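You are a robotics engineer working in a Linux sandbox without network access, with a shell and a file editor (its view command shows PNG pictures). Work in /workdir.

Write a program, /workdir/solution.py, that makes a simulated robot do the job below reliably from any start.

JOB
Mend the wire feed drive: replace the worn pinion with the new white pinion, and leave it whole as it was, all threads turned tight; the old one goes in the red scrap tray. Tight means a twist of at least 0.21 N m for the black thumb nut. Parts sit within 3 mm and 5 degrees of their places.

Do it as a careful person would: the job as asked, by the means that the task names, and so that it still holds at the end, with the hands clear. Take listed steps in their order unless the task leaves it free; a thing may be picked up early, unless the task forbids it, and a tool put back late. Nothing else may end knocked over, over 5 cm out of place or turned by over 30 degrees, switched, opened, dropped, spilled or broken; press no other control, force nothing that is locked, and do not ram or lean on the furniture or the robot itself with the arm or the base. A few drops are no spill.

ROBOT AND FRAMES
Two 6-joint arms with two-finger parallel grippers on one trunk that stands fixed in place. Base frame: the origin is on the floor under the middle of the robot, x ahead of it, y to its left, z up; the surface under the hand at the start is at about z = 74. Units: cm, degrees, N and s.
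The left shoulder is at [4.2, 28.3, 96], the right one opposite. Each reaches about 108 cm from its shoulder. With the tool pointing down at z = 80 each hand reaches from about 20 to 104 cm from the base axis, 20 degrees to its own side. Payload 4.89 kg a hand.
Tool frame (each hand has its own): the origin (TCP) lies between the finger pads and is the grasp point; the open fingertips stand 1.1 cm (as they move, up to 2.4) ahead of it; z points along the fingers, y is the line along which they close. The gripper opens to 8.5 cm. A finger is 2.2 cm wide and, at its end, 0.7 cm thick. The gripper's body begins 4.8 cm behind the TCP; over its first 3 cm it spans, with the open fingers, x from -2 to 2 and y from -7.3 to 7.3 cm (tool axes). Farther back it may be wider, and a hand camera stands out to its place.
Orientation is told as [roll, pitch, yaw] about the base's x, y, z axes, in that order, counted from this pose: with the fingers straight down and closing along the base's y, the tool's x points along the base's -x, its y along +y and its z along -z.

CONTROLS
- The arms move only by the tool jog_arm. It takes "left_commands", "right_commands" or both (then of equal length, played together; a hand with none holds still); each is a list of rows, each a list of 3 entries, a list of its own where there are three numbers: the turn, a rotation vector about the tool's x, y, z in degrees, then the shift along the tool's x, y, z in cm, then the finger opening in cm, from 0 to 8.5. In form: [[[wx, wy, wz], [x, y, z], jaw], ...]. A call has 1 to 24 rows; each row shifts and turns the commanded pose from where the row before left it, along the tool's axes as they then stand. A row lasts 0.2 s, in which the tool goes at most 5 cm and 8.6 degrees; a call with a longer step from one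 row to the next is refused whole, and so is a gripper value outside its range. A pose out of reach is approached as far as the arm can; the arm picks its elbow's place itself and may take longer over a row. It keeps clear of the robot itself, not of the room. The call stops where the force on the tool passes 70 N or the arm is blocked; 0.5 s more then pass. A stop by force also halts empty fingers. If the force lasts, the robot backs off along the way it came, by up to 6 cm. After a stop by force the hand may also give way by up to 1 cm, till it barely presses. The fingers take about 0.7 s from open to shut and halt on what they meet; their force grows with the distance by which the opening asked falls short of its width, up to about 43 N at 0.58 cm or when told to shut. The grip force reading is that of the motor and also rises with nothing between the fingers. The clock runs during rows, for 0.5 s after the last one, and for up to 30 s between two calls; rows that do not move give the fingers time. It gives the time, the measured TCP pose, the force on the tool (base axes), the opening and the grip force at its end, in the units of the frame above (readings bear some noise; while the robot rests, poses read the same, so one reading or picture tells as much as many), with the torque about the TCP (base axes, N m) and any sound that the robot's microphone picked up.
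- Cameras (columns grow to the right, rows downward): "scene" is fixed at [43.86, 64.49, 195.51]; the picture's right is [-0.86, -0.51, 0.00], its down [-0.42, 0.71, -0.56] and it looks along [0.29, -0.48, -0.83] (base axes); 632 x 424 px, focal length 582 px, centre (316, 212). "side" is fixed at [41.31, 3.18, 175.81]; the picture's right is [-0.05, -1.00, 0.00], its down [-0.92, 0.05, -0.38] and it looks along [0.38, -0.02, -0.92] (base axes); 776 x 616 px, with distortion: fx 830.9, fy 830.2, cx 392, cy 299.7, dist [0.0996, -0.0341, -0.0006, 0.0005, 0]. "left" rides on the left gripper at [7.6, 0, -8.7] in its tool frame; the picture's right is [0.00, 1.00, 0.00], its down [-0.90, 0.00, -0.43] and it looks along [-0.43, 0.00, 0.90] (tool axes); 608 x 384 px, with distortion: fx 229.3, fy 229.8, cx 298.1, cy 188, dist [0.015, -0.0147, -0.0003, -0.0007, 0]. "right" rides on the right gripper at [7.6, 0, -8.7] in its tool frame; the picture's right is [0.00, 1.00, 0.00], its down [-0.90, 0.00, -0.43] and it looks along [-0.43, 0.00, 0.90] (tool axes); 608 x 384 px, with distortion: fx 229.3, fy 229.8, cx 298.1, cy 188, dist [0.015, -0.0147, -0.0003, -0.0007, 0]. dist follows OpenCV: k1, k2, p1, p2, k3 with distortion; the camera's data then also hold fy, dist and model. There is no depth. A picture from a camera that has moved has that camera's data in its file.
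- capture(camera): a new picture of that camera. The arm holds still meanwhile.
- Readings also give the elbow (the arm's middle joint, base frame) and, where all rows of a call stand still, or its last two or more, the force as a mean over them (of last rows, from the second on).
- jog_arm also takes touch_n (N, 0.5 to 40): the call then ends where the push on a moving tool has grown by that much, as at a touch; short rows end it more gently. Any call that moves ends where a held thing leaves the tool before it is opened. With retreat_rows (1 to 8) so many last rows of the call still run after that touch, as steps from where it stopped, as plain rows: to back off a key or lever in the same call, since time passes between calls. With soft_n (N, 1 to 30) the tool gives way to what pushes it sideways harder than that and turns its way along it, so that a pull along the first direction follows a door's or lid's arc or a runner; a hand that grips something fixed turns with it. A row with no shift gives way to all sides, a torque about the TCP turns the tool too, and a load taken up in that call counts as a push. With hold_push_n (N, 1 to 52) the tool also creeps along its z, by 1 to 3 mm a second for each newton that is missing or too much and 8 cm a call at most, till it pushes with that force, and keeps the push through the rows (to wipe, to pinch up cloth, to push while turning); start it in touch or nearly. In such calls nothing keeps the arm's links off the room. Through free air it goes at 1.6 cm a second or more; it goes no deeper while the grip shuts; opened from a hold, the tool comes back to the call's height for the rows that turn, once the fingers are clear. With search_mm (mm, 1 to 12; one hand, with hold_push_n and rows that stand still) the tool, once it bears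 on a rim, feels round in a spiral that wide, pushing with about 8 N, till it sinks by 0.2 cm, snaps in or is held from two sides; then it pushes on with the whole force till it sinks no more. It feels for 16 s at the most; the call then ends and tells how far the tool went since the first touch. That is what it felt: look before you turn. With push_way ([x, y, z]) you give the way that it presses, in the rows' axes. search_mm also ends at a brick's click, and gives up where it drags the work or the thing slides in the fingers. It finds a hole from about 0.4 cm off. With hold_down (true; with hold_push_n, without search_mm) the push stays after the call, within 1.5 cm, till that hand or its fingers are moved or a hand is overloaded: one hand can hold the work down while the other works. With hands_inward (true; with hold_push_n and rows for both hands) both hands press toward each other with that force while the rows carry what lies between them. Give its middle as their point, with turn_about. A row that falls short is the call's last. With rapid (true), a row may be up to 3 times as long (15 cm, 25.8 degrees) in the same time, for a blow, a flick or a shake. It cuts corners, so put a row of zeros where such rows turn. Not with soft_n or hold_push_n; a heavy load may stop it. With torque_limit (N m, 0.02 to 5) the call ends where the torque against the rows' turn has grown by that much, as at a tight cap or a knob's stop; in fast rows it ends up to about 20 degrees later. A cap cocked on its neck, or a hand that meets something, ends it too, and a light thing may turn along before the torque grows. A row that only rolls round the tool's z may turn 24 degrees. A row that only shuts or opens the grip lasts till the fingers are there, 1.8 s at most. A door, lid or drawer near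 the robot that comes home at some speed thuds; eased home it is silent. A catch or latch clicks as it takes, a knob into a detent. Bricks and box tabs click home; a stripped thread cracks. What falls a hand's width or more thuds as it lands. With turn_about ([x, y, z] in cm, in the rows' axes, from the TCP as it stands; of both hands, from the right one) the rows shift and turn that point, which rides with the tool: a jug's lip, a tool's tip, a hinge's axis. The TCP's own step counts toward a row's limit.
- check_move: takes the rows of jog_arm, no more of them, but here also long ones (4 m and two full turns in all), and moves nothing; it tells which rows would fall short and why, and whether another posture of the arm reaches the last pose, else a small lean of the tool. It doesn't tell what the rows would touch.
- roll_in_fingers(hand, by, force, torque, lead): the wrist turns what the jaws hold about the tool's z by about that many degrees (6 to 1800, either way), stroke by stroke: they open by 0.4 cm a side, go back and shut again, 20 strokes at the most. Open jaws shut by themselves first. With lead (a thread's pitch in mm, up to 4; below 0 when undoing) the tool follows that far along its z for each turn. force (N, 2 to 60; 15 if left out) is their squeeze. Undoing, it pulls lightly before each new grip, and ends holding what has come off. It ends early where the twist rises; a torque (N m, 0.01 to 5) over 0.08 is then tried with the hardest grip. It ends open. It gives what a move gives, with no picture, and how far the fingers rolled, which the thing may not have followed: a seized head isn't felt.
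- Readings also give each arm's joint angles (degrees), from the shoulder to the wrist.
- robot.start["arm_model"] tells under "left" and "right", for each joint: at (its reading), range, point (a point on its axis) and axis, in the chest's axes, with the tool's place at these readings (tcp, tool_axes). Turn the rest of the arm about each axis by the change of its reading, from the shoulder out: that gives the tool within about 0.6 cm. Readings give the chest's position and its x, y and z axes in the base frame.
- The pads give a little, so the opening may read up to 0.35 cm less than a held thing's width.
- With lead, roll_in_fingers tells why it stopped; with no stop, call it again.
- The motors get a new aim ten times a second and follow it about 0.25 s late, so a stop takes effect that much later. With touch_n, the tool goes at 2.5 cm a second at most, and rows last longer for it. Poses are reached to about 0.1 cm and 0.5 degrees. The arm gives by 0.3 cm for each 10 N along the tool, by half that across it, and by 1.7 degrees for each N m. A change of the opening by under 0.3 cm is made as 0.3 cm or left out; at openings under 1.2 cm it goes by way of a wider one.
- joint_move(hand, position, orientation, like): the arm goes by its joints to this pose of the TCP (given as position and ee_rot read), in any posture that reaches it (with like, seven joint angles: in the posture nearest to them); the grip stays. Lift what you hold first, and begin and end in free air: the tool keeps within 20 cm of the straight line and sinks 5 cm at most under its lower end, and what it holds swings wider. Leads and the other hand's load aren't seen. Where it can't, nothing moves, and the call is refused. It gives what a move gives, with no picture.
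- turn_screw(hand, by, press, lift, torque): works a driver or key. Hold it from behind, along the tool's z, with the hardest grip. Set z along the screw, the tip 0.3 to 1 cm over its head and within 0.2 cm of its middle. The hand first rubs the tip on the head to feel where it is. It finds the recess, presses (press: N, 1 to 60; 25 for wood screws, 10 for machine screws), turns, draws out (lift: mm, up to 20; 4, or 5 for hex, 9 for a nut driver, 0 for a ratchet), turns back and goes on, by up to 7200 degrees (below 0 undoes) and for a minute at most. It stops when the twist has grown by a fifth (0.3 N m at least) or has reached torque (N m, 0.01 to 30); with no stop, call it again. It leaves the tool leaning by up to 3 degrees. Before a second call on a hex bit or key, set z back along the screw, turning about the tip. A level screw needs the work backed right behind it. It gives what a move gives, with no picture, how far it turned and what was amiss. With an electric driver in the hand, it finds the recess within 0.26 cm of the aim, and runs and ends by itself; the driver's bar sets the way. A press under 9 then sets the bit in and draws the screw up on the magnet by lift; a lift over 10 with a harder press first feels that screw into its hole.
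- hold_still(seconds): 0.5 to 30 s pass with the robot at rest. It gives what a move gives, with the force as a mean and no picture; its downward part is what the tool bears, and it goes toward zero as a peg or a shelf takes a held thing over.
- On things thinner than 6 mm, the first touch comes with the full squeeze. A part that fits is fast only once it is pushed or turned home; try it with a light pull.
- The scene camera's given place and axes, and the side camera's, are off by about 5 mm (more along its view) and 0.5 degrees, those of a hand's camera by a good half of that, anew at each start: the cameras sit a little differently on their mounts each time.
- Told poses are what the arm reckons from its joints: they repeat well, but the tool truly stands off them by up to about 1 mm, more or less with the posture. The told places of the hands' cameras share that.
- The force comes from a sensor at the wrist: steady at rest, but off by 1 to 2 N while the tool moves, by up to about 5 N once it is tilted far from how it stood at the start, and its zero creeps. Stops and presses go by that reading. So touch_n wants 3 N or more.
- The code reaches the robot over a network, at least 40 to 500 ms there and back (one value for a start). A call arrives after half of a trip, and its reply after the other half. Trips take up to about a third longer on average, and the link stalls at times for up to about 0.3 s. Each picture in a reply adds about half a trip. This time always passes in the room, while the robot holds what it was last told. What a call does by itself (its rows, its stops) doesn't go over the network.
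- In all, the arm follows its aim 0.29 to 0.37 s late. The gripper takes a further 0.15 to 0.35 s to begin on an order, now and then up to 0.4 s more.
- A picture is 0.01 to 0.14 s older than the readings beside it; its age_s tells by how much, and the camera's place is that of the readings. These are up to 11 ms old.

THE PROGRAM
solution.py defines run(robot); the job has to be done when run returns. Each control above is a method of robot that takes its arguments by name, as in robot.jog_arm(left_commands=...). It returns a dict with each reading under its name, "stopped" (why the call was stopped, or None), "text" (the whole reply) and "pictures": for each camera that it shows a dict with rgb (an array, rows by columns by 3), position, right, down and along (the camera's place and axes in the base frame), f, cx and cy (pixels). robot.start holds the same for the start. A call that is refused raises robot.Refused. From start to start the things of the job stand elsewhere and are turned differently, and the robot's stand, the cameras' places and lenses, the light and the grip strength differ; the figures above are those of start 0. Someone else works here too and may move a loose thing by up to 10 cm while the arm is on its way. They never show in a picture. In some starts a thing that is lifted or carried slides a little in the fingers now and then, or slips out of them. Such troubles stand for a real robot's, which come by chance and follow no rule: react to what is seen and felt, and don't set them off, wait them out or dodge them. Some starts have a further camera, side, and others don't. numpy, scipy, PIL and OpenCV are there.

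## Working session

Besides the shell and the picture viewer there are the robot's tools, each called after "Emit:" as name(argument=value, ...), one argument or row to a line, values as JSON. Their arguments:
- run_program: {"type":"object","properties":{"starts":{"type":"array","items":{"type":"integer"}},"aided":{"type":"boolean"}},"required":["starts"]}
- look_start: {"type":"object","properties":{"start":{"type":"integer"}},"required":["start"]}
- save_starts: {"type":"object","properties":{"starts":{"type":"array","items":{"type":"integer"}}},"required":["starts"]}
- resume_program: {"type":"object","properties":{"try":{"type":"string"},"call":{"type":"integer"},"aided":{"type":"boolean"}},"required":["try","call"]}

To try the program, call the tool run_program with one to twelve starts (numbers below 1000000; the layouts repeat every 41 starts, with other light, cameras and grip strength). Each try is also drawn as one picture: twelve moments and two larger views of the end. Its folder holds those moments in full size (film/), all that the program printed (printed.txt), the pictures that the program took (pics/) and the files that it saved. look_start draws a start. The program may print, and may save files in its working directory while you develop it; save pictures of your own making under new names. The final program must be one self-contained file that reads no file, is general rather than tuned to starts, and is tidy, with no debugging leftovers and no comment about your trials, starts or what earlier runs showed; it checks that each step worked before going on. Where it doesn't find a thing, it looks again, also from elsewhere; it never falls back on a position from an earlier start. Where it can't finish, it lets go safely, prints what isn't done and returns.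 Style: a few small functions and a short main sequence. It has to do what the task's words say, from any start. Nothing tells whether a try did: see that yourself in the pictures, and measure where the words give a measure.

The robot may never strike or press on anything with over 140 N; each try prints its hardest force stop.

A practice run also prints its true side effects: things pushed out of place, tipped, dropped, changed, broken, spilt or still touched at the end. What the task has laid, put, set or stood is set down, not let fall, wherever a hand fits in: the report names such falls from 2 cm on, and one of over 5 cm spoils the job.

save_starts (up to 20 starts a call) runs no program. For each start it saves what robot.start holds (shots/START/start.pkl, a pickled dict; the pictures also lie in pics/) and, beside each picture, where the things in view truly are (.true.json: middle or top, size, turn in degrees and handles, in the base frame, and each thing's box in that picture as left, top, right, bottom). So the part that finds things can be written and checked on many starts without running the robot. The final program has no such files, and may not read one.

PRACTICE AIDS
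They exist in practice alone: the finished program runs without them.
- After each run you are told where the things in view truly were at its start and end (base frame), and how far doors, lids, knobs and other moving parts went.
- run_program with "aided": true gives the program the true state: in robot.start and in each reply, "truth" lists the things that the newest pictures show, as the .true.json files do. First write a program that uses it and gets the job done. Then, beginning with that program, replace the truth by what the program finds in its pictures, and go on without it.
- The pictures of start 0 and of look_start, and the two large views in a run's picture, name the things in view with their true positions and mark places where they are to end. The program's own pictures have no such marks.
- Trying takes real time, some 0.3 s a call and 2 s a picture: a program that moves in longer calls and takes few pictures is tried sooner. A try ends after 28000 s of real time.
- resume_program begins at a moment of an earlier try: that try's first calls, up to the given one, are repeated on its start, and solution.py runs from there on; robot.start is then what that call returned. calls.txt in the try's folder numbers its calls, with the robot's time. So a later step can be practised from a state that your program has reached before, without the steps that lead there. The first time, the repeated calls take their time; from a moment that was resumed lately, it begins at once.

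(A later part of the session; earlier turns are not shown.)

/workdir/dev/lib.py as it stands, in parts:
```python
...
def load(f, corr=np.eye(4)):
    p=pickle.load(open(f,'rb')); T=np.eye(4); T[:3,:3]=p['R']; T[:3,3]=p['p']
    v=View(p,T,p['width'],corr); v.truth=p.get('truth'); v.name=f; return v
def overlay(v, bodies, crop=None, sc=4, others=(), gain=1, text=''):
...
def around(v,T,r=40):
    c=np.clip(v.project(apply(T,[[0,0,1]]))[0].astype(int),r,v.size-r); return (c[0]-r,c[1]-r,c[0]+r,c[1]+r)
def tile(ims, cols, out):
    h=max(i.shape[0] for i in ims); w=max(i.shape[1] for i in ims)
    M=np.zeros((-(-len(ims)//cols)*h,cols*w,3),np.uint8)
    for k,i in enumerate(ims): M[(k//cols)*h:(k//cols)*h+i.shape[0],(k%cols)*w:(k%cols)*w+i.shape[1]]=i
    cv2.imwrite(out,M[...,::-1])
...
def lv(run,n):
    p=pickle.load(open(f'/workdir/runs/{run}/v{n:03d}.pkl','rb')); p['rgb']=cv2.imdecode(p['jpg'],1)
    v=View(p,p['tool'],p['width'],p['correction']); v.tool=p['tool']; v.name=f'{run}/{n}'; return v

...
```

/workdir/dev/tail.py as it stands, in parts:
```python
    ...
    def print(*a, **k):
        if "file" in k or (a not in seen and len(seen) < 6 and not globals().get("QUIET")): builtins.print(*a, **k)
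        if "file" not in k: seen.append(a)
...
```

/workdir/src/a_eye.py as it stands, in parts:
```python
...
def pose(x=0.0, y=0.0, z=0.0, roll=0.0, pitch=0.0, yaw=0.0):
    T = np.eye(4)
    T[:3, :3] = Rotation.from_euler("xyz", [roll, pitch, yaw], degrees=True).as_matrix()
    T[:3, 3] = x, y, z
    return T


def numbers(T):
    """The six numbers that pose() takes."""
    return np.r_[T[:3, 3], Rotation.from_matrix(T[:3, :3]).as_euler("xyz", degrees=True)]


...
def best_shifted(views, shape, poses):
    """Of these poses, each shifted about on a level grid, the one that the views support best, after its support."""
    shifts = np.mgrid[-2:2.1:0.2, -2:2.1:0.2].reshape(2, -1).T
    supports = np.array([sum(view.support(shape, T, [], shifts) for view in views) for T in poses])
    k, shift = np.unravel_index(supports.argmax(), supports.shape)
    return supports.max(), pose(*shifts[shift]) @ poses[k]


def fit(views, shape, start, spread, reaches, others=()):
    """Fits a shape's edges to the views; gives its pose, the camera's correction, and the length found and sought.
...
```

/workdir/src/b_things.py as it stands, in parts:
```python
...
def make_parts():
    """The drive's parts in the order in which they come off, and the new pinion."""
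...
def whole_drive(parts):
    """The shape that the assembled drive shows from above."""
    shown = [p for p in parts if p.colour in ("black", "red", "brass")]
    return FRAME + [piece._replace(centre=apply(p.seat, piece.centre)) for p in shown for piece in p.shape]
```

Emit:
run_program(
  starts=[200,201,202,203,205,206,207,208],
  aided=true,
)

```text
start 200: the program ran to its end; ended at 1456 s after 711 calls; force stops 0; side effects: none; picture: runs/019_start200/film.png
truly, at the start (base frame, cm): white pinion middle [84.9, 28.6, 74.9], turned 118.0 degrees; brass wire guide middle [89.9, 10.0, 83.1], turned -90.0 degrees; red bearing bar middle [87.0, 10.0, 84.9], turned -90.0 degrees; steel feed roller middle [87.0, 13.2, 83.1], turned -90.0 degrees; steel feed roller middle [87.0, 6.8, 83.1], turned -90.0 degrees; black thumb nut middle [87.0, 13.2, 86.2], turned -90.0 degrees; black thumb nut middle [87.0, 6.8, 86.2], turned -90.0 degrees; worn pinion middle [87.0, 10.0, 82.0], turned -90.0 degrees; scrap top [90.0, -22.0, 74.4], turned -90.0 degrees
truly, at the end (base frame, cm): white pinion middle [87.0, 10.0, 82.0], turned 173.0 degrees; brass wire guide middle [89.8, 10.0, 83.1], turned -90.0 degrees; red bearing bar middle [87.0, 9.9, 84.9], turned -90.0 degrees; steel feed roller middle [87.0, 13.2, 83.1], turned -90.0 degrees; steel feed roller middle [87.0, 6.8, 83.1], turned -31.0 degrees; blue pinion cap middle [87.0, 10.0, 83.6], turned 2.0 degrees; black thumb nut middle [87.0, 13.2, 86.2], turned 154.0 degrees; black thumb nut middle [87.0, 6.8, 86.2], turned -171.0 degrees; worn pinion middle [89.6, -22.1, 75.3], turned -87.0 degrees; scrap top [90.0, -22.0, 74.4], turned -90.0 degrees
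the right thumb nut slipped from the fingers
the left thumb nut slipped from the fingers
the right feed roller slipped from the fingers
the cap slipped from the fingers
the fingers met something over the worn pinion
the white pinion slipped from the fingers

start 201: the program ran to its end; ended at 1691 s after 748 calls; force stops 0; side effects: none; picture: runs/019_start201/film.png
truly, at the start (base frame, cm): white pinion middle [70.3, 18.1, 74.9], turned -68.0 degrees; brass wire guide middle [74.8, 0.0, 83.1], turned -90.0 degrees; red bearing bar middle [72.0, 0.0, 84.9], turned -90.0 degrees; steel feed roller middle [72.0, 3.2, 83.1], turned -90.0 degrees; steel feed roller middle [72.0, -3.2, 83.1], turned -90.0 degrees; black thumb nut middle [72.0, 3.2, 86.2], turned -90.0 degrees; black thumb nut middle [72.0, -3.2, 86.2], turned -90.0 degrees; worn pinion middle [72.0, 0.0, 82.0], turned -90.0 degrees; scrap top [75.0, -32.0, 74.4], turned -90.0 degrees; red scrap tray middle [75.0, -32.0, 75.5], turned -90.0 degrees
truly, at the end (base frame, cm): white pinion middle [72.0, 0.0, 82.0], turned -42.0 degrees; brass wire guide middle [74.8, 0.0, 83.1], turned -90.0 degrees; red bearing bar middle [72.0, 0.0, 84.9], turned 90.0 degrees; steel feed roller middle [72.0, 3.2, 83.1], turned -90.0 degrees; steel feed roller middle [72.0, -3.2, 83.1], turned -89.0 degrees; blue pinion cap middle [72.0, 0.0, 83.6], turned 0.0 degrees; black thumb nut middle [72.0, 3.2, 86.2], turned 149.0 degrees; black thumb nut middle [72.0, -3.2, 86.2], turned 175.0 degrees; worn pinion middle [74.8, -32.0, 75.3], turned 163.0 degrees; scrap top [75.0, -32.0, 74.4], turned -90.0 degrees
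the right thumb nut slipped from the fingers
the bearing bar slipped from the fingers
the cap slipped from the fingers
the wire guide slipped from the fingers
the wire guide slipped from the fingers
the wire guide slipped from the fingers

start 202: the program ran to its end; ended at 1452 s after 590 calls; force stops 0; side effects: none; picture: runs/019_start202/film.png
truly, at the start (base frame, cm): white pinion middle [61.7, 17.7, 74.9], turned -142.0 degrees; brass wire guide middle [74.9, 5.0, 83.1], turned -90.0 degrees; red bearing bar middle [72.0, 5.0, 84.9], turned -90.0 degrees; steel feed roller middle [72.0, 8.2, 83.1], turned -90.0 degrees; steel feed roller middle [72.0, 1.8, 83.1], turned -90.0 degrees; black thumb nut middle [72.0, 8.2, 86.2], turned -90.0 degrees; black thumb nut middle [72.0, 1.8, 86.2], turned -90.0 degrees; worn pinion middle [72.0, 5.0, 82.0], turned -90.0 degrees; scrap top [75.0, -27.0, 74.4], turned -90.0 degrees; red scrap tray middle [75.0, -27.0, 75.5], turned -90.0 degrees
truly, at the end (base frame, cm): white pinion middle [72.0, 5.0, 82.0], turned 169.0 degrees; brass wire guide middle [74.8, 5.0, 83.1], turned -90.0 degrees; red bearing bar middle [71.9, 5.0, 84.9], turned -90.0 degrees; steel feed roller middle [72.0, 8.2, 83.1], turned 108.0 degrees; steel feed roller middle [72.0, 1.8, 83.1], turned -90.0 degrees; black thumb nut middle [72.0, 8.2, 86.2], turned 112.0 degrees; black thumb nut middle [72.0, 1.8, 86.2], turned 116.0 degrees; worn pinion middle [74.6, -27.0, 75.3], turned 78.0 degrees; scrap top [75.0, -27.0, 74.4], turned -90.0 degrees
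the left feed roller slipped from the fingers
the worn pinion slipped from the fingers
the white pinion slipped from the fingers
the fingers missed the left thumb nut
the worn pinion slipped from the fingers

start 203: the program ran to its end; ended at 275 s after 146 calls; force stops 0; side effects: none; picture: runs/019_start203/film.png
truly, at the start (base frame, cm): white pinion middle [80.2, 13.1, 74.9], turned 166.0 degrees; brass wire guide middle [79.8, 0.0, 83.1], turned -90.0 degrees; red bearing bar middle [77.0, 0.0, 84.9], turned -90.0 degrees; steel feed roller middle [77.0, 3.2, 83.1], turned -90.0 degrees; steel feed roller middle [77.0, -3.2, 83.1], turned -90.0 degrees; black thumb nut middle [77.0, 3.2, 86.2], turned -90.0 degrees; black thumb nut middle [77.0, -3.2, 86.2], turned -90.0 degrees; worn pinion middle [77.0, 0.0, 82.0], turned -90.0 degrees; scrap top [80.0, -32.0, 74.4], turned -90.0 degrees
truly, at the end (base frame, cm): white pinion middle [80.2, 13.1, 74.9], turned 166.0 degrees; brass wire guide middle [79.8, 0.0, 83.1], turned -90.0 degrees; red bearing bar middle [77.0, 0.0, 84.9], turned -90.0 degrees; steel feed roller middle [77.0, 3.2, 83.1], turned -90.0 degrees; steel feed roller middle [77.0, -3.2, 83.1], turned -90.0 degrees; blue pinion cap middle [77.0, 0.0, 83.6], turned -90.0 degrees; black thumb nut middle [77.0, 3.2, 86.2], turned -90.0 degrees; black thumb nut middle [77.0, -3.2, 86.2], turned -90.0 degrees; worn pinion middle [77.0, 0.0, 82.0], turned -90.0 degrees; scrap top [80.0, -32.0, 74.4], turned -90.0 degrees
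the left camera's views do not agree
the left camera's views do not agree
the left camera's views do not agree
the left camera's views do not agree
the left camera's views do not agree
the left camera's views do not agree

start 205: the program ran to its end; ended at 1767 s after 840 calls; force stops 0; side effects: none; picture: runs/019_start205/film.png
truly, at the start (base frame, cm): white pinion middle [77.7, 23.9, 74.9], turned 141.0 degrees; brass wire guide middle [79.9, 10.0, 83.1], turned -90.0 degrees; red bearing bar middle [77.0, 10.0, 84.9], turned -90.0 degrees; steel feed roller middle [77.0, 13.2, 83.1], turned -90.0 degrees; steel feed roller middle [77.0, 6.8, 83.1], turned -90.0 degrees; black thumb nut middle [77.0, 13.2, 86.2], turned -90.0 degrees; black thumb nut middle [77.0, 6.8, 86.2], turned -90.0 degrees; worn pinion middle [77.0, 10.0, 82.0], turned -90.0 degrees; scrap top [80.0, -22.0, 74.4], turned -90.0 degrees; red scrap tray middle [80.0, -22.0, 75.5], turned -90.0 degrees
truly, at the end (base frame, cm): white pinion middle [77.0, 10.0, 82.0], turned -42.0 degrees; brass wire guide middle [79.9, 10.0, 83.1], turned -90.0 degrees; red bearing bar middle [77.0, 10.0, 84.9], turned -90.0 degrees; steel feed roller middle [77.0, 13.2, 83.1], turned 1.0 degrees; steel feed roller middle [77.0, 6.8, 83.1], turned -90.0 degrees; blue pinion cap middle [77.0, 10.0, 83.6], turned -101.0 degrees; black thumb nut middle [77.0, 13.2, 86.2], turned 126.0 degrees; black thumb nut middle [77.0, 6.8, 86.2], turned 145.0 degrees; worn pinion middle [79.6, -22.0, 75.3], turned -90.0 degrees; scrap top [80.0, -22.0, 74.4], turned -90.0 degrees
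the bearing bar slipped from the fingers
the left feed roller slipped from the fingers
the wire guide slipped from the fingers
the cap slipped from the fingers
the wire guide slipped from the fingers
the wire guide does not go onto its post

start 206: the program ran to its end; ended at 2598 s after 1013 calls; force stops 0; side effects: none; picture: runs/019_start206/film.png
truly, at the start (base frame, cm): white pinion middle [77.1, 12.6, 74.9], turned 11.0 degrees; brass wire guide middle [74.8, -5.0, 83.1], turned -90.0 degrees; red bearing bar middle [72.0, -5.0, 84.9], turned -90.0 degrees; steel feed roller middle [72.0, -1.8, 83.1], turned -90.0 degrees; steel feed roller middle [72.0, -8.2, 83.1], turned -90.0 degrees; black thumb nut middle [72.0, -1.8, 86.2], turned -90.0 degrees; black thumb nut middle [72.0, -8.2, 86.2], turned -90.0 degrees; worn pinion middle [72.0, -5.0, 82.0], turned -90.0 degrees; scrap top [75.0, -37.0, 74.4], turned -90.0 degrees; red scrap tray middle [75.0, -37.0, 75.5], turned -90.0 degrees
truly, at the end (base frame, cm): white pinion middle [72.0, -5.0, 82.0], turned 174.0 degrees; brass wire guide middle [74.8, -5.0, 83.1], turned -90.0 degrees; red bearing bar middle [44.0, -1.2, 74.5], turned -90.0 degrees; steel feed roller middle [58.1, -3.7, 75.9], turned -168.0 degrees; steel feed roller middle [58.1, 4.9, 75.2], turned -90.0 degrees; blue pinion cap middle [72.0, -5.0, 83.6], turned -90.0 degrees; black thumb nut middle [52.1, -1.1, 74.8], turned 42.0 degrees; black thumb nut middle [60.4, -1.8, 74.8], turned 68.0 degrees; worn pinion middle [58.0, -19.2, 74.9], turned -90.0 degrees; scrap top [73.3, -37.0, 74.4], turned -89.0 degrees; red scrap tray middle [73.3, -37.0, 75.5], turned -89.0 degrees
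the right thumb nut slipped from the fingers
the white pinion slipped from the fingers
the left feed roller slipped from the fingers
the left feed roller slipped from the fingers
the left feed roller slipped from the fingers
the left feed roller slipped from the fingers

start 207: the program ran to its end; ended at 1193 s after 530 calls; force stops 12, the hardest at 98 N; side effects: none; picture: runs/019_start207/film.png
truly, at the start (base frame, cm): white pinion middle [85.5, 28.5, 74.9], turned 126.0 degrees; brass wire guide middle [84.9, 15.0, 83.1], turned -90.0 degrees; red bearing bar middle [82.0, 15.0, 84.9], turned -90.0 degrees; steel feed roller middle [82.0, 18.2, 83.1], turned -90.0 degrees; steel feed roller middle [82.0, 11.8, 83.1], turned -90.0 degrees; blue pinion cap middle [82.0, 15.0, 83.6], turned -90.0 degrees; black thumb nut middle [82.0, 18.2, 86.2], turned -90.0 degrees; black thumb nut middle [82.0, 11.8, 86.2], turned -90.0 degrees; worn pinion middle [82.0, 15.0, 82.0], turned -90.0 degrees; scrap top [85.0, -17.0, 74.4], turned -90.0 degrees; red scrap tray middle [85.0, -17.0, 75.5], turned -90.0 degrees
truly, at the end (base frame, cm): white pinion middle [82.0, 15.0, 82.0], turned -65.0 degrees; brass wire guide middle [84.8, 15.0, 83.1], turned -90.0 degrees; red bearing bar middle [74.2, 11.8, 74.5], turned -91.0 degrees; steel feed roller middle [82.0, 18.1, 83.1], turned 0.0 degrees; steel feed roller middle [82.0, 11.8, 83.1], turned -92.0 degrees; blue pinion cap middle [82.0, 15.0, 83.6], turned 30.0 degrees; black thumb nut middle [54.1, 19.0, 74.8], turned 36.0 degrees; black thumb nut middle [62.2, 18.9, 74.8], turned 136.0 degrees; worn pinion middle [60.1, -3.0, 74.9], turned -90.0 degrees; scrap top [85.0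, -17.0, 74.4], turned -90.0 degrees
the bearing bar slipped from the fingers
the left feed roller slipped from the fingers
the white pinion slipped from the fingers
the fingers missed the cap
the left hand did not get to [74. 12. 78.]
the left hand did not get to [74. 12. 78.]

start 208: the program ran to its end; ended at 3680 s after 1540 calls; force stops 0; side effects: fd worn was dropped, not set down; picture: runs/019_start208/film.png
truly, at the start (base frame, cm): white pinion middle [71.7, 21.6, 74.9], turned 146.0 degrees; brass wire guide middle [79.9, 5.0, 83.1], turned -90.0 degrees; red bearing bar middle [77.0, 5.0, 84.9], turned -90.0 degrees; steel feed roller middle [77.0, 8.2, 83.1], turned -90.0 degrees; steel feed roller middle [77.0, 1.8, 83.1], turned -90.0 degrees; black thumb nut middle [77.0, 8.2, 86.2], turned -90.0 degrees; black thumb nut middle [77.0, 1.8, 86.2], turned -90.0 degrees; worn pinion middle [77.0, 5.0, 82.0], turned -90.0 degrees; scrap top [80.0, -27.0, 74.4], turned -90.0 degrees
truly, at the end (base frame, cm): white pinion middle [77.0, 5.0, 82.0], turned 150.0 degrees; brass wire guide middle [79.9, 5.0, 83.1], turned -90.0 degrees; red bearing bar middle [51.0, 9.0, 74.5], turned -90.0 degrees; steel feed roller middle [77.0, 8.2, 83.1], turned -90.0 degrees; steel feed roller middle [63.0, 2.9, 75.2], turned -22.0 degrees; blue pinion cap middle [77.0, 5.0, 83.6], turned -90.0 degrees; black thumb nut middle [60.2, 8.8, 74.8], turned 70.0 degrees; black thumb nut middle [58.8, 19.6, 74.8], turned 99.0 degrees; worn pinion middle [69.9, -7.9, 75.2], turned -31.0 degrees; scrap top [78.7, -26.9, 74.4], turned -88.0 degrees
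the right thumb nut slipped from the fingers
the left thumb nut slipped from the fingers
the worn pinion slipped from the fingers
the right feed roller slipped from the fingers
the right feed roller slipped from the fingers
the left hand did not find the right feed roller
```

```bash
cd /workdir; python dev/ev.py 019_start203 0 100 | cut -c1-190; cat > dev/t18.py <<'E'
from lib import *
run='019_start203'
old,new=make_parts(); shape=whole_drive(old)
vs=[lv(run,n) for n in (2,3,4,5)]
T=pose(77,0,74)
T,c,f,s=fit(vs,shape,T,(1,1,0,0,0,3,.3,.3,.3,.4,.4,.4),(12,9,7,5,4,3,2,2,2)); print(numbers(T),numbers(c),f/s)
ims=[]
for v in vs:
    v.camera=v.camera@c; v.eye=v.camera[:3,3]
    ims.append(overlay(v,[(shape,T)],around(v,T@pose(z=8),150),2))
tile(ims,2,'/workdir/v/a.png')
E
cd dev; python t18.py
```

```text
0 == find_drive []
4 drive_in [(224, array([76.13, -0.46, 74.16, 0. , 0. , -0.39]))]
19 calibrate [76.92 -0.39 74. 0. 0. 0.26] [ 0.1 0.15 -0.17 0.06 0.43 -0.05] 892.9613174789299 2322.3177630555247
19 v5 TROUBLE the left camera's views do not agree 
26 drive_in [(239, array([76.26, -0.47, 74.06, 0. , 0. , -0.21]))]
42 calibrate [76.48 -0.04 74. 0. 0. -0.77] [ 0.1 0.08 -0.18 -0.11 0.07 0.76] 866.0076632613866 2326.4349500392846
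42 v10 TROUBLE the left camera's views do not agree 
49 drive_in [(217, array([76.12, -0.45, 74.16, 0. , 0. , -0.61]))]
64 calibrate [76.53 -0.05 74. 0. 0. -0.9 ] [ 0.15 0.1 -0.18 -0.09 -0.03 0.87] 857.3479929277646 2318.5447905867854
64 v15 TROUBLE the left camera's views do not agree 
71 drive_in [(217, array([76.18, -0.48, 74.13, 0. , 0. , -0.51])), (143, array([ 76.36, -0.52, 74.02, 0. , 0. , 179.77]))]
87 calibrate [76.95 -0.41 74. 0. 0. 0.3 ] [ 0.02 0.21 -0.2 0.13 0.57 -0.06] 858.3594855135625 2320.6822536750196
87 v20 TROUBLE the left camera's views do not agree 
94 drive_in [(237, array([76.21, -0.52, 74.13, 0. , 0. , -0.22]))]
[76.902  0.002 74.     0.     0.     0.198] [ 0.359  0.268 -0.025 -0.264  0.402 -0.083] 0.7836410357216567
```

View /workdir/v/a.png

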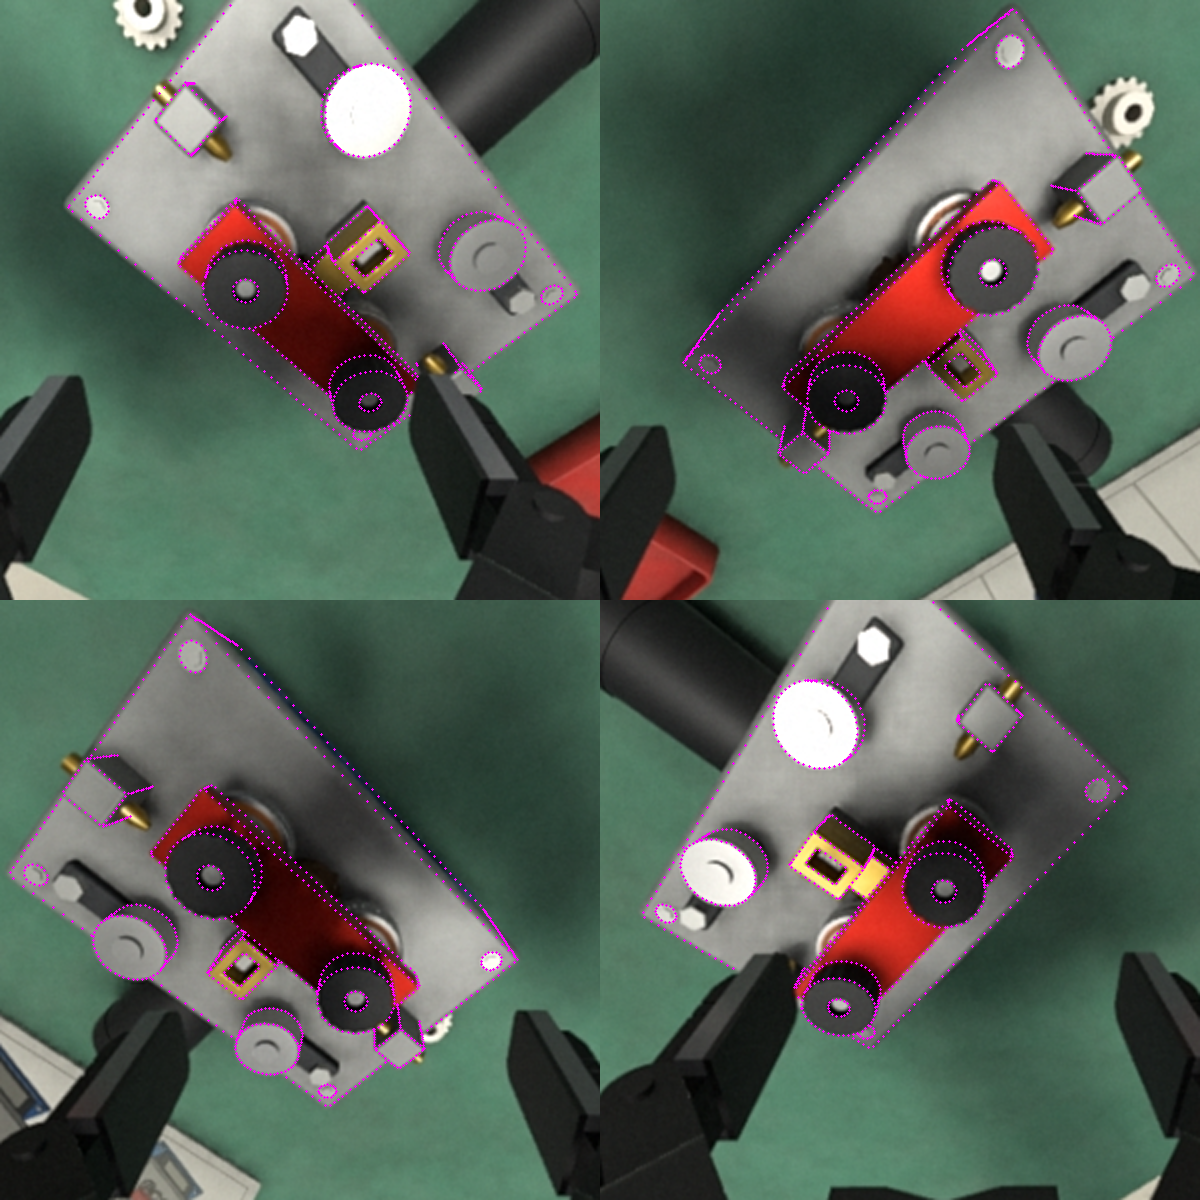

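```bash
cd /workdir && cat > dev/t16.py <<'E'
from lib import *
import json,re
from multiprocessing import Pool
runs=sorted(r for r in os.listdir('/workdir/runs') if r[:3] in('017','019'))
old,new=make_parts(); shape=whole_drive(old)
SP=(1,1,0,0,0,3,.3,.3,.3,.4,.4,.4)
def one(run):
    rng=np.random.default_rng(int(run.split('start')[1]))
    vs=[lv(run,n) for n in (2,3,4,5)]
    C=[t for t in pickle.load(open(f'/workdir/runs/{run}/v003.pkl','rb'))['truth'] if 'bar' in t['name']][0]['centre']
    T,c,f,s=fit(vs,shape,pose(*C[:2],74),SP,(16,16,12,12,9,7,5,4,3,2,2,2))
    cams=[v.camera@c for v in vs]; out=[]
    for k in range(4):
        e=pose(*rng.normal(0,1,6)*[.35,.35,.45,.5,.5,.5])
        for v,cam in zip(vs,cams): v.camera=cam@e; v.eye=v.camera[:3,3]
        T0=pose(C[0]+rng.normal(0,.7),C[1]+rng.normal(0,.7),74,yaw=rng.normal(0,1)); row=[]
        T1=np.mean([best_shifted([v],shape,[T0])[1] for v in vs],axis=0)
        for reaches in ((12,9,7,5,4,3,2,2,2),(16,16,12,12,9,9,7,5,4,3,2,2,2),(24,20,20,16,16,12,12,9,9,7,7,5,4,3,2,2,2)):
            T,c2,f,s=fit(vs,shape,T1,SP,reaches)
            row.append(f/s)
        out.append(row)
    return run,numbers(c),np.array(out)
with Pool(2) as P: R=P.map(one,runs)
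for run,c,o in R: print(run,c.round(2),o.T.round(2).tolist())
print((np.vstack([o for _,_,o in R])>0.6).mean(0), np.std([c for _,c,_ in R],axis=0), np.mean([c for _,c,_ in R],axis=0))
E
cd dev; time python t16.py
```

```text
017_start106 [-0.06 -0.1   0.21 -0.1   0.13 -0.23] [[0.77, 0.48, 0.77, 0.77], [0.77, 0.77, 0.77, 0.77], [0.77, 0.77, 0.77, 0.77]]
017_start107 [ 0.02 -0.06  0.36 -0.08  0.28  0.31] [[0.25, 0.31, 0.8, 0.8], [0.79, 0.8, 0.8, 0.8], [0.79, 0.8, 0.8, 0.8]]
017_start110 [ 0.21  0.25 -0.27 -0.09  0.06  0.17] [[0.68, 0.68, 0.68, 0.67], [0.68, 0.68, 0.68, 0.68], [0.68, 0.68, 0.68, 0.68]]
017_start114 [0.08 0.07 0.18 0.05 0.05 0.06] [[0.77, 0.77, 0.77, 0.77], [0.77, 0.77, 0.77, 0.77], [0.77, 0.77, 0.77, 0.77]]
017_start118 [-0.07 -0.16  0.4   0.13 -0.27 -0.2 ] [[0.76, 0.76, 0.34, 0.76], [0.76, 0.76, 0.75, 0.76], [0.76, 0.76, 0.75, 0.76]]
017_start93 [ 0.14 -0.09 -0.42 -0.23 -0.35 -0.08] [[0.83, 0.38, 0.83, 0.83], [0.83, 0.83, 0.83, 0.83], [0.83, 0.83, 0.83, 0.83]]
017_start95 [ 0.03  0.22 -0.5  -0.14  0.22  0.32] [[0.82, 0.82, 0.82, 0.82], [0.82, 0.82, 0.82, 0.82], [0.82, 0.82, 0.82, 0.82]]
017_start97 [ 0.15 -0.21 -0.08 -0.2  -0.09 -0.12] [[0.83, 0.35, 0.83, 0.82], [0.83, 0.82, 0.83, 0.82], [0.83, 0.82, 0.83, 0.82]]
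019_start200 [ 0.27 -0.29 -0.35 -0.29  0.24 -0.02] [[0.81, 0.82, 0.82, 0.81], [0.81, 0.82, 0.81, 0.81], [0.81, 0.82, 0.82, 0.82]]
019_start201 [ 0.09  0.11 -0.37 -0.24  0.02 -0.09] [[0.26, 0.79, 0.78, 0.79], [0.79, 0.79, 0.79, 0.8], [0.79, 0.79, 0.79, 0.8]]
019_start202 [ 0.16 -0.01  0.24 -0.05  0.17  0.15] [[0.77, 0.77, 0.78, 0.78], [0.77, 0.77, 0.78, 0.78], [0.77, 0.77, 0.78, 0.78]]
019_start203 [ 0.36  0.27 -0.02 -0.26  0.4  -0.09] [[0.78, 0.79, 0.78, 0.25], [0.78, 0.79, 0.78, 0.78], [0.78, 0.79, 0.78, 0.78]]
019_start205 [ 0.22  0.15 -0.35 -0.2   0.1  -0.17] [[0.44, 0.28, 0.4, 0.75], [0.75, 0.75, 0.75, 0.75], [0.75, 0.75, 0.75, 0.75]]
019_start206 [-0.13 -0.06  0.23  0.02  0.39 -0.16] [[0.76, 0.76, 0.76, 0.76], [0.76, 0.76, 0.76, 0.76], [0.76, 0.76, 0.76, 0.76]]
019_start207 [ 0.13 -0.22 -0.33 -0.02  0.15  0.26] [[0.78, 0.32, 0.78, 0.78], [0.78, 0.78, 0.78, 0.78], [0.78, 0.78, 0.78, 0.78]]
019_start208 [0.03 0.02 0.14 0.17 0.2  0.03] [[0.43, 0.28, 0.68, 0.69], [0.69, 0.69, 0.69, 0.69], [0.69, 0.69, 0.69, 0.69]]
[0.781 1.    1.   ] [0.127 0.169 0.299 0.136 0.201 0.179] [ 0.102 -0.007 -0.058 -0.095  0.106  0.008]
real	1m33.118s
user	3m2.905s
sys	0m0.635s
```

```bash
cd /workdir && python dev/ev.py 019_start207 | grep -a -A24 "INJECT bearing" | tail -32 | cut -c1-170; grep -a -B8 -m1 "did not get" runs/019_start207/log.txt | cut -c1-200
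```

```text
306 INJECT bearing bar [-10.17 -4.26 5.37]
306 v17 TROUBLE the bearing bar slipped from the fingers [-10.18 -4.19 7.9 -0.2 -0.2 90.11]
320 v19 found bearing bar (-7.8,-3.2,-0.0) tilt 0 s247 f0.91 n132 c0.94 | true (-7.9,-3.2,0.5) 0
320 == take_off ['right feed roller']
366 v22 found right feed roller (-21.9,12.0,0.0) tilt 0 s218 f0.76 n119 c0.78 | true (-22.0,12.0,1.2) 0
366 == take_off ['left feed roller']
387 INJECT left feed roller [-16.98 -1.78 4.43]
387 v23 TROUBLE the left feed roller slipped from the fingers [-16.98 -1.78 8.26 0. -0.3 90.01]
410 v27 found left feed roller (-12.2,-0.4,0.0) tilt 0 s151 f0.78 n85 c0.82 | true (-12.3,-0.4,1.2) 0
410 == take_off ['wire guide']
446 v30 found wire guide (-20.1,-4.1,0.0) tilt 0 s149 f0.81 n75 c0.88 | true (-20.7,-4.1,1.1) 0
446 == take_off ['cap']
484 v33 found cap (-13.9,10.0,-0.0) tilt 0 s57 f0.77 n25 c0.95 | true (-14.0,10.0,0.6) 0
484 == take_off ['worn pinion']
522 v36 found worn pinion (-21.9,-18.0,0.0) tilt 0 s76 f0.66 n34 c0.79 | true (-22.0,-18.0,0.9) 0
522 == put_on ['white pinion']
534 v40 found white pinion (3.5,13.5,0.0) tilt 0 s76 f0.80 n32 c0.98 | true (3.4,13.5,0.9) 0
549 INJECT white pinion [ 3.05 11.88 10.4 ]
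549 v40 TROUBLE the white pinion slipped from the fingers [ 3.05 11.87 13.64 0. -0.1 -79.19]
560 v42 found white pinion (3.4,13.0,-0.0) tilt 0 s70 f0.76 n28 c0.98 | true (3.3,13.0,0.9) 0
586 insert white pinion (0, 0) height 0.03 
595 v44 found white pinion (0.0,-0.0,7.2) tilt 0 s51 f0.68 n6 c0.92 | true (-0.1,0.0,8.0) 0
595 == put_on ['cap']
612 v46 found cap (-13.9,10.0,-0.0) tilt 0 s58 f0.78 n25 c0.96 | true (-14.0,10.0,0.6) 0
622 v46 TROUBLE the fingers missed the cap [-13.94 9.97 2.53 -0. 0.1 90.31]
 833.3   guess bearing bar score 62 found 0.69 n 38 colour 0.00 tilt 90 [ -4.85  -2.06   1.5   -0.61 -90.     0.  ] of 9
 833.3   guess bearing bar score 43 found 0.44 n 33 colour 0.60 tilt 0 [-7.88 -6.95 -0.    0.    0.   -1.05] of 9
 833.3   guess truth red bearing bar [-7.9  -3.18  0.51] yaw -91.0 tilt 0
 833.3 found bearing bar [-7.81 -3.2   0.    0.    0.   -1.12] tilt 0
 844.5       . l [66.02 14.93 99.38  0.   -0.1   0.  ] w 8.53 F [0.6, -0.3, 0.3] T -0.01   
 844.5 view 67
 844.5 turn up bearing bar 490 [74.29 11.79 76.57  0.    0.   88.87] 3.0 [ 0.  0.  0.  0.  0. 90.]
 849.7       . l [74.43 11.85 82.64 -0.1   0.1  89.2 ] w 4.09 F [-1.3, 0.1, 2.4] T 0.02  stopped in row 17 (left hand): the force on the tool passed  
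 849.7 TROUBLE the left hand did not get to [74. 12. 78.] [-7.67 -3.13  8.65 -0.1   0.1  89.21]
```

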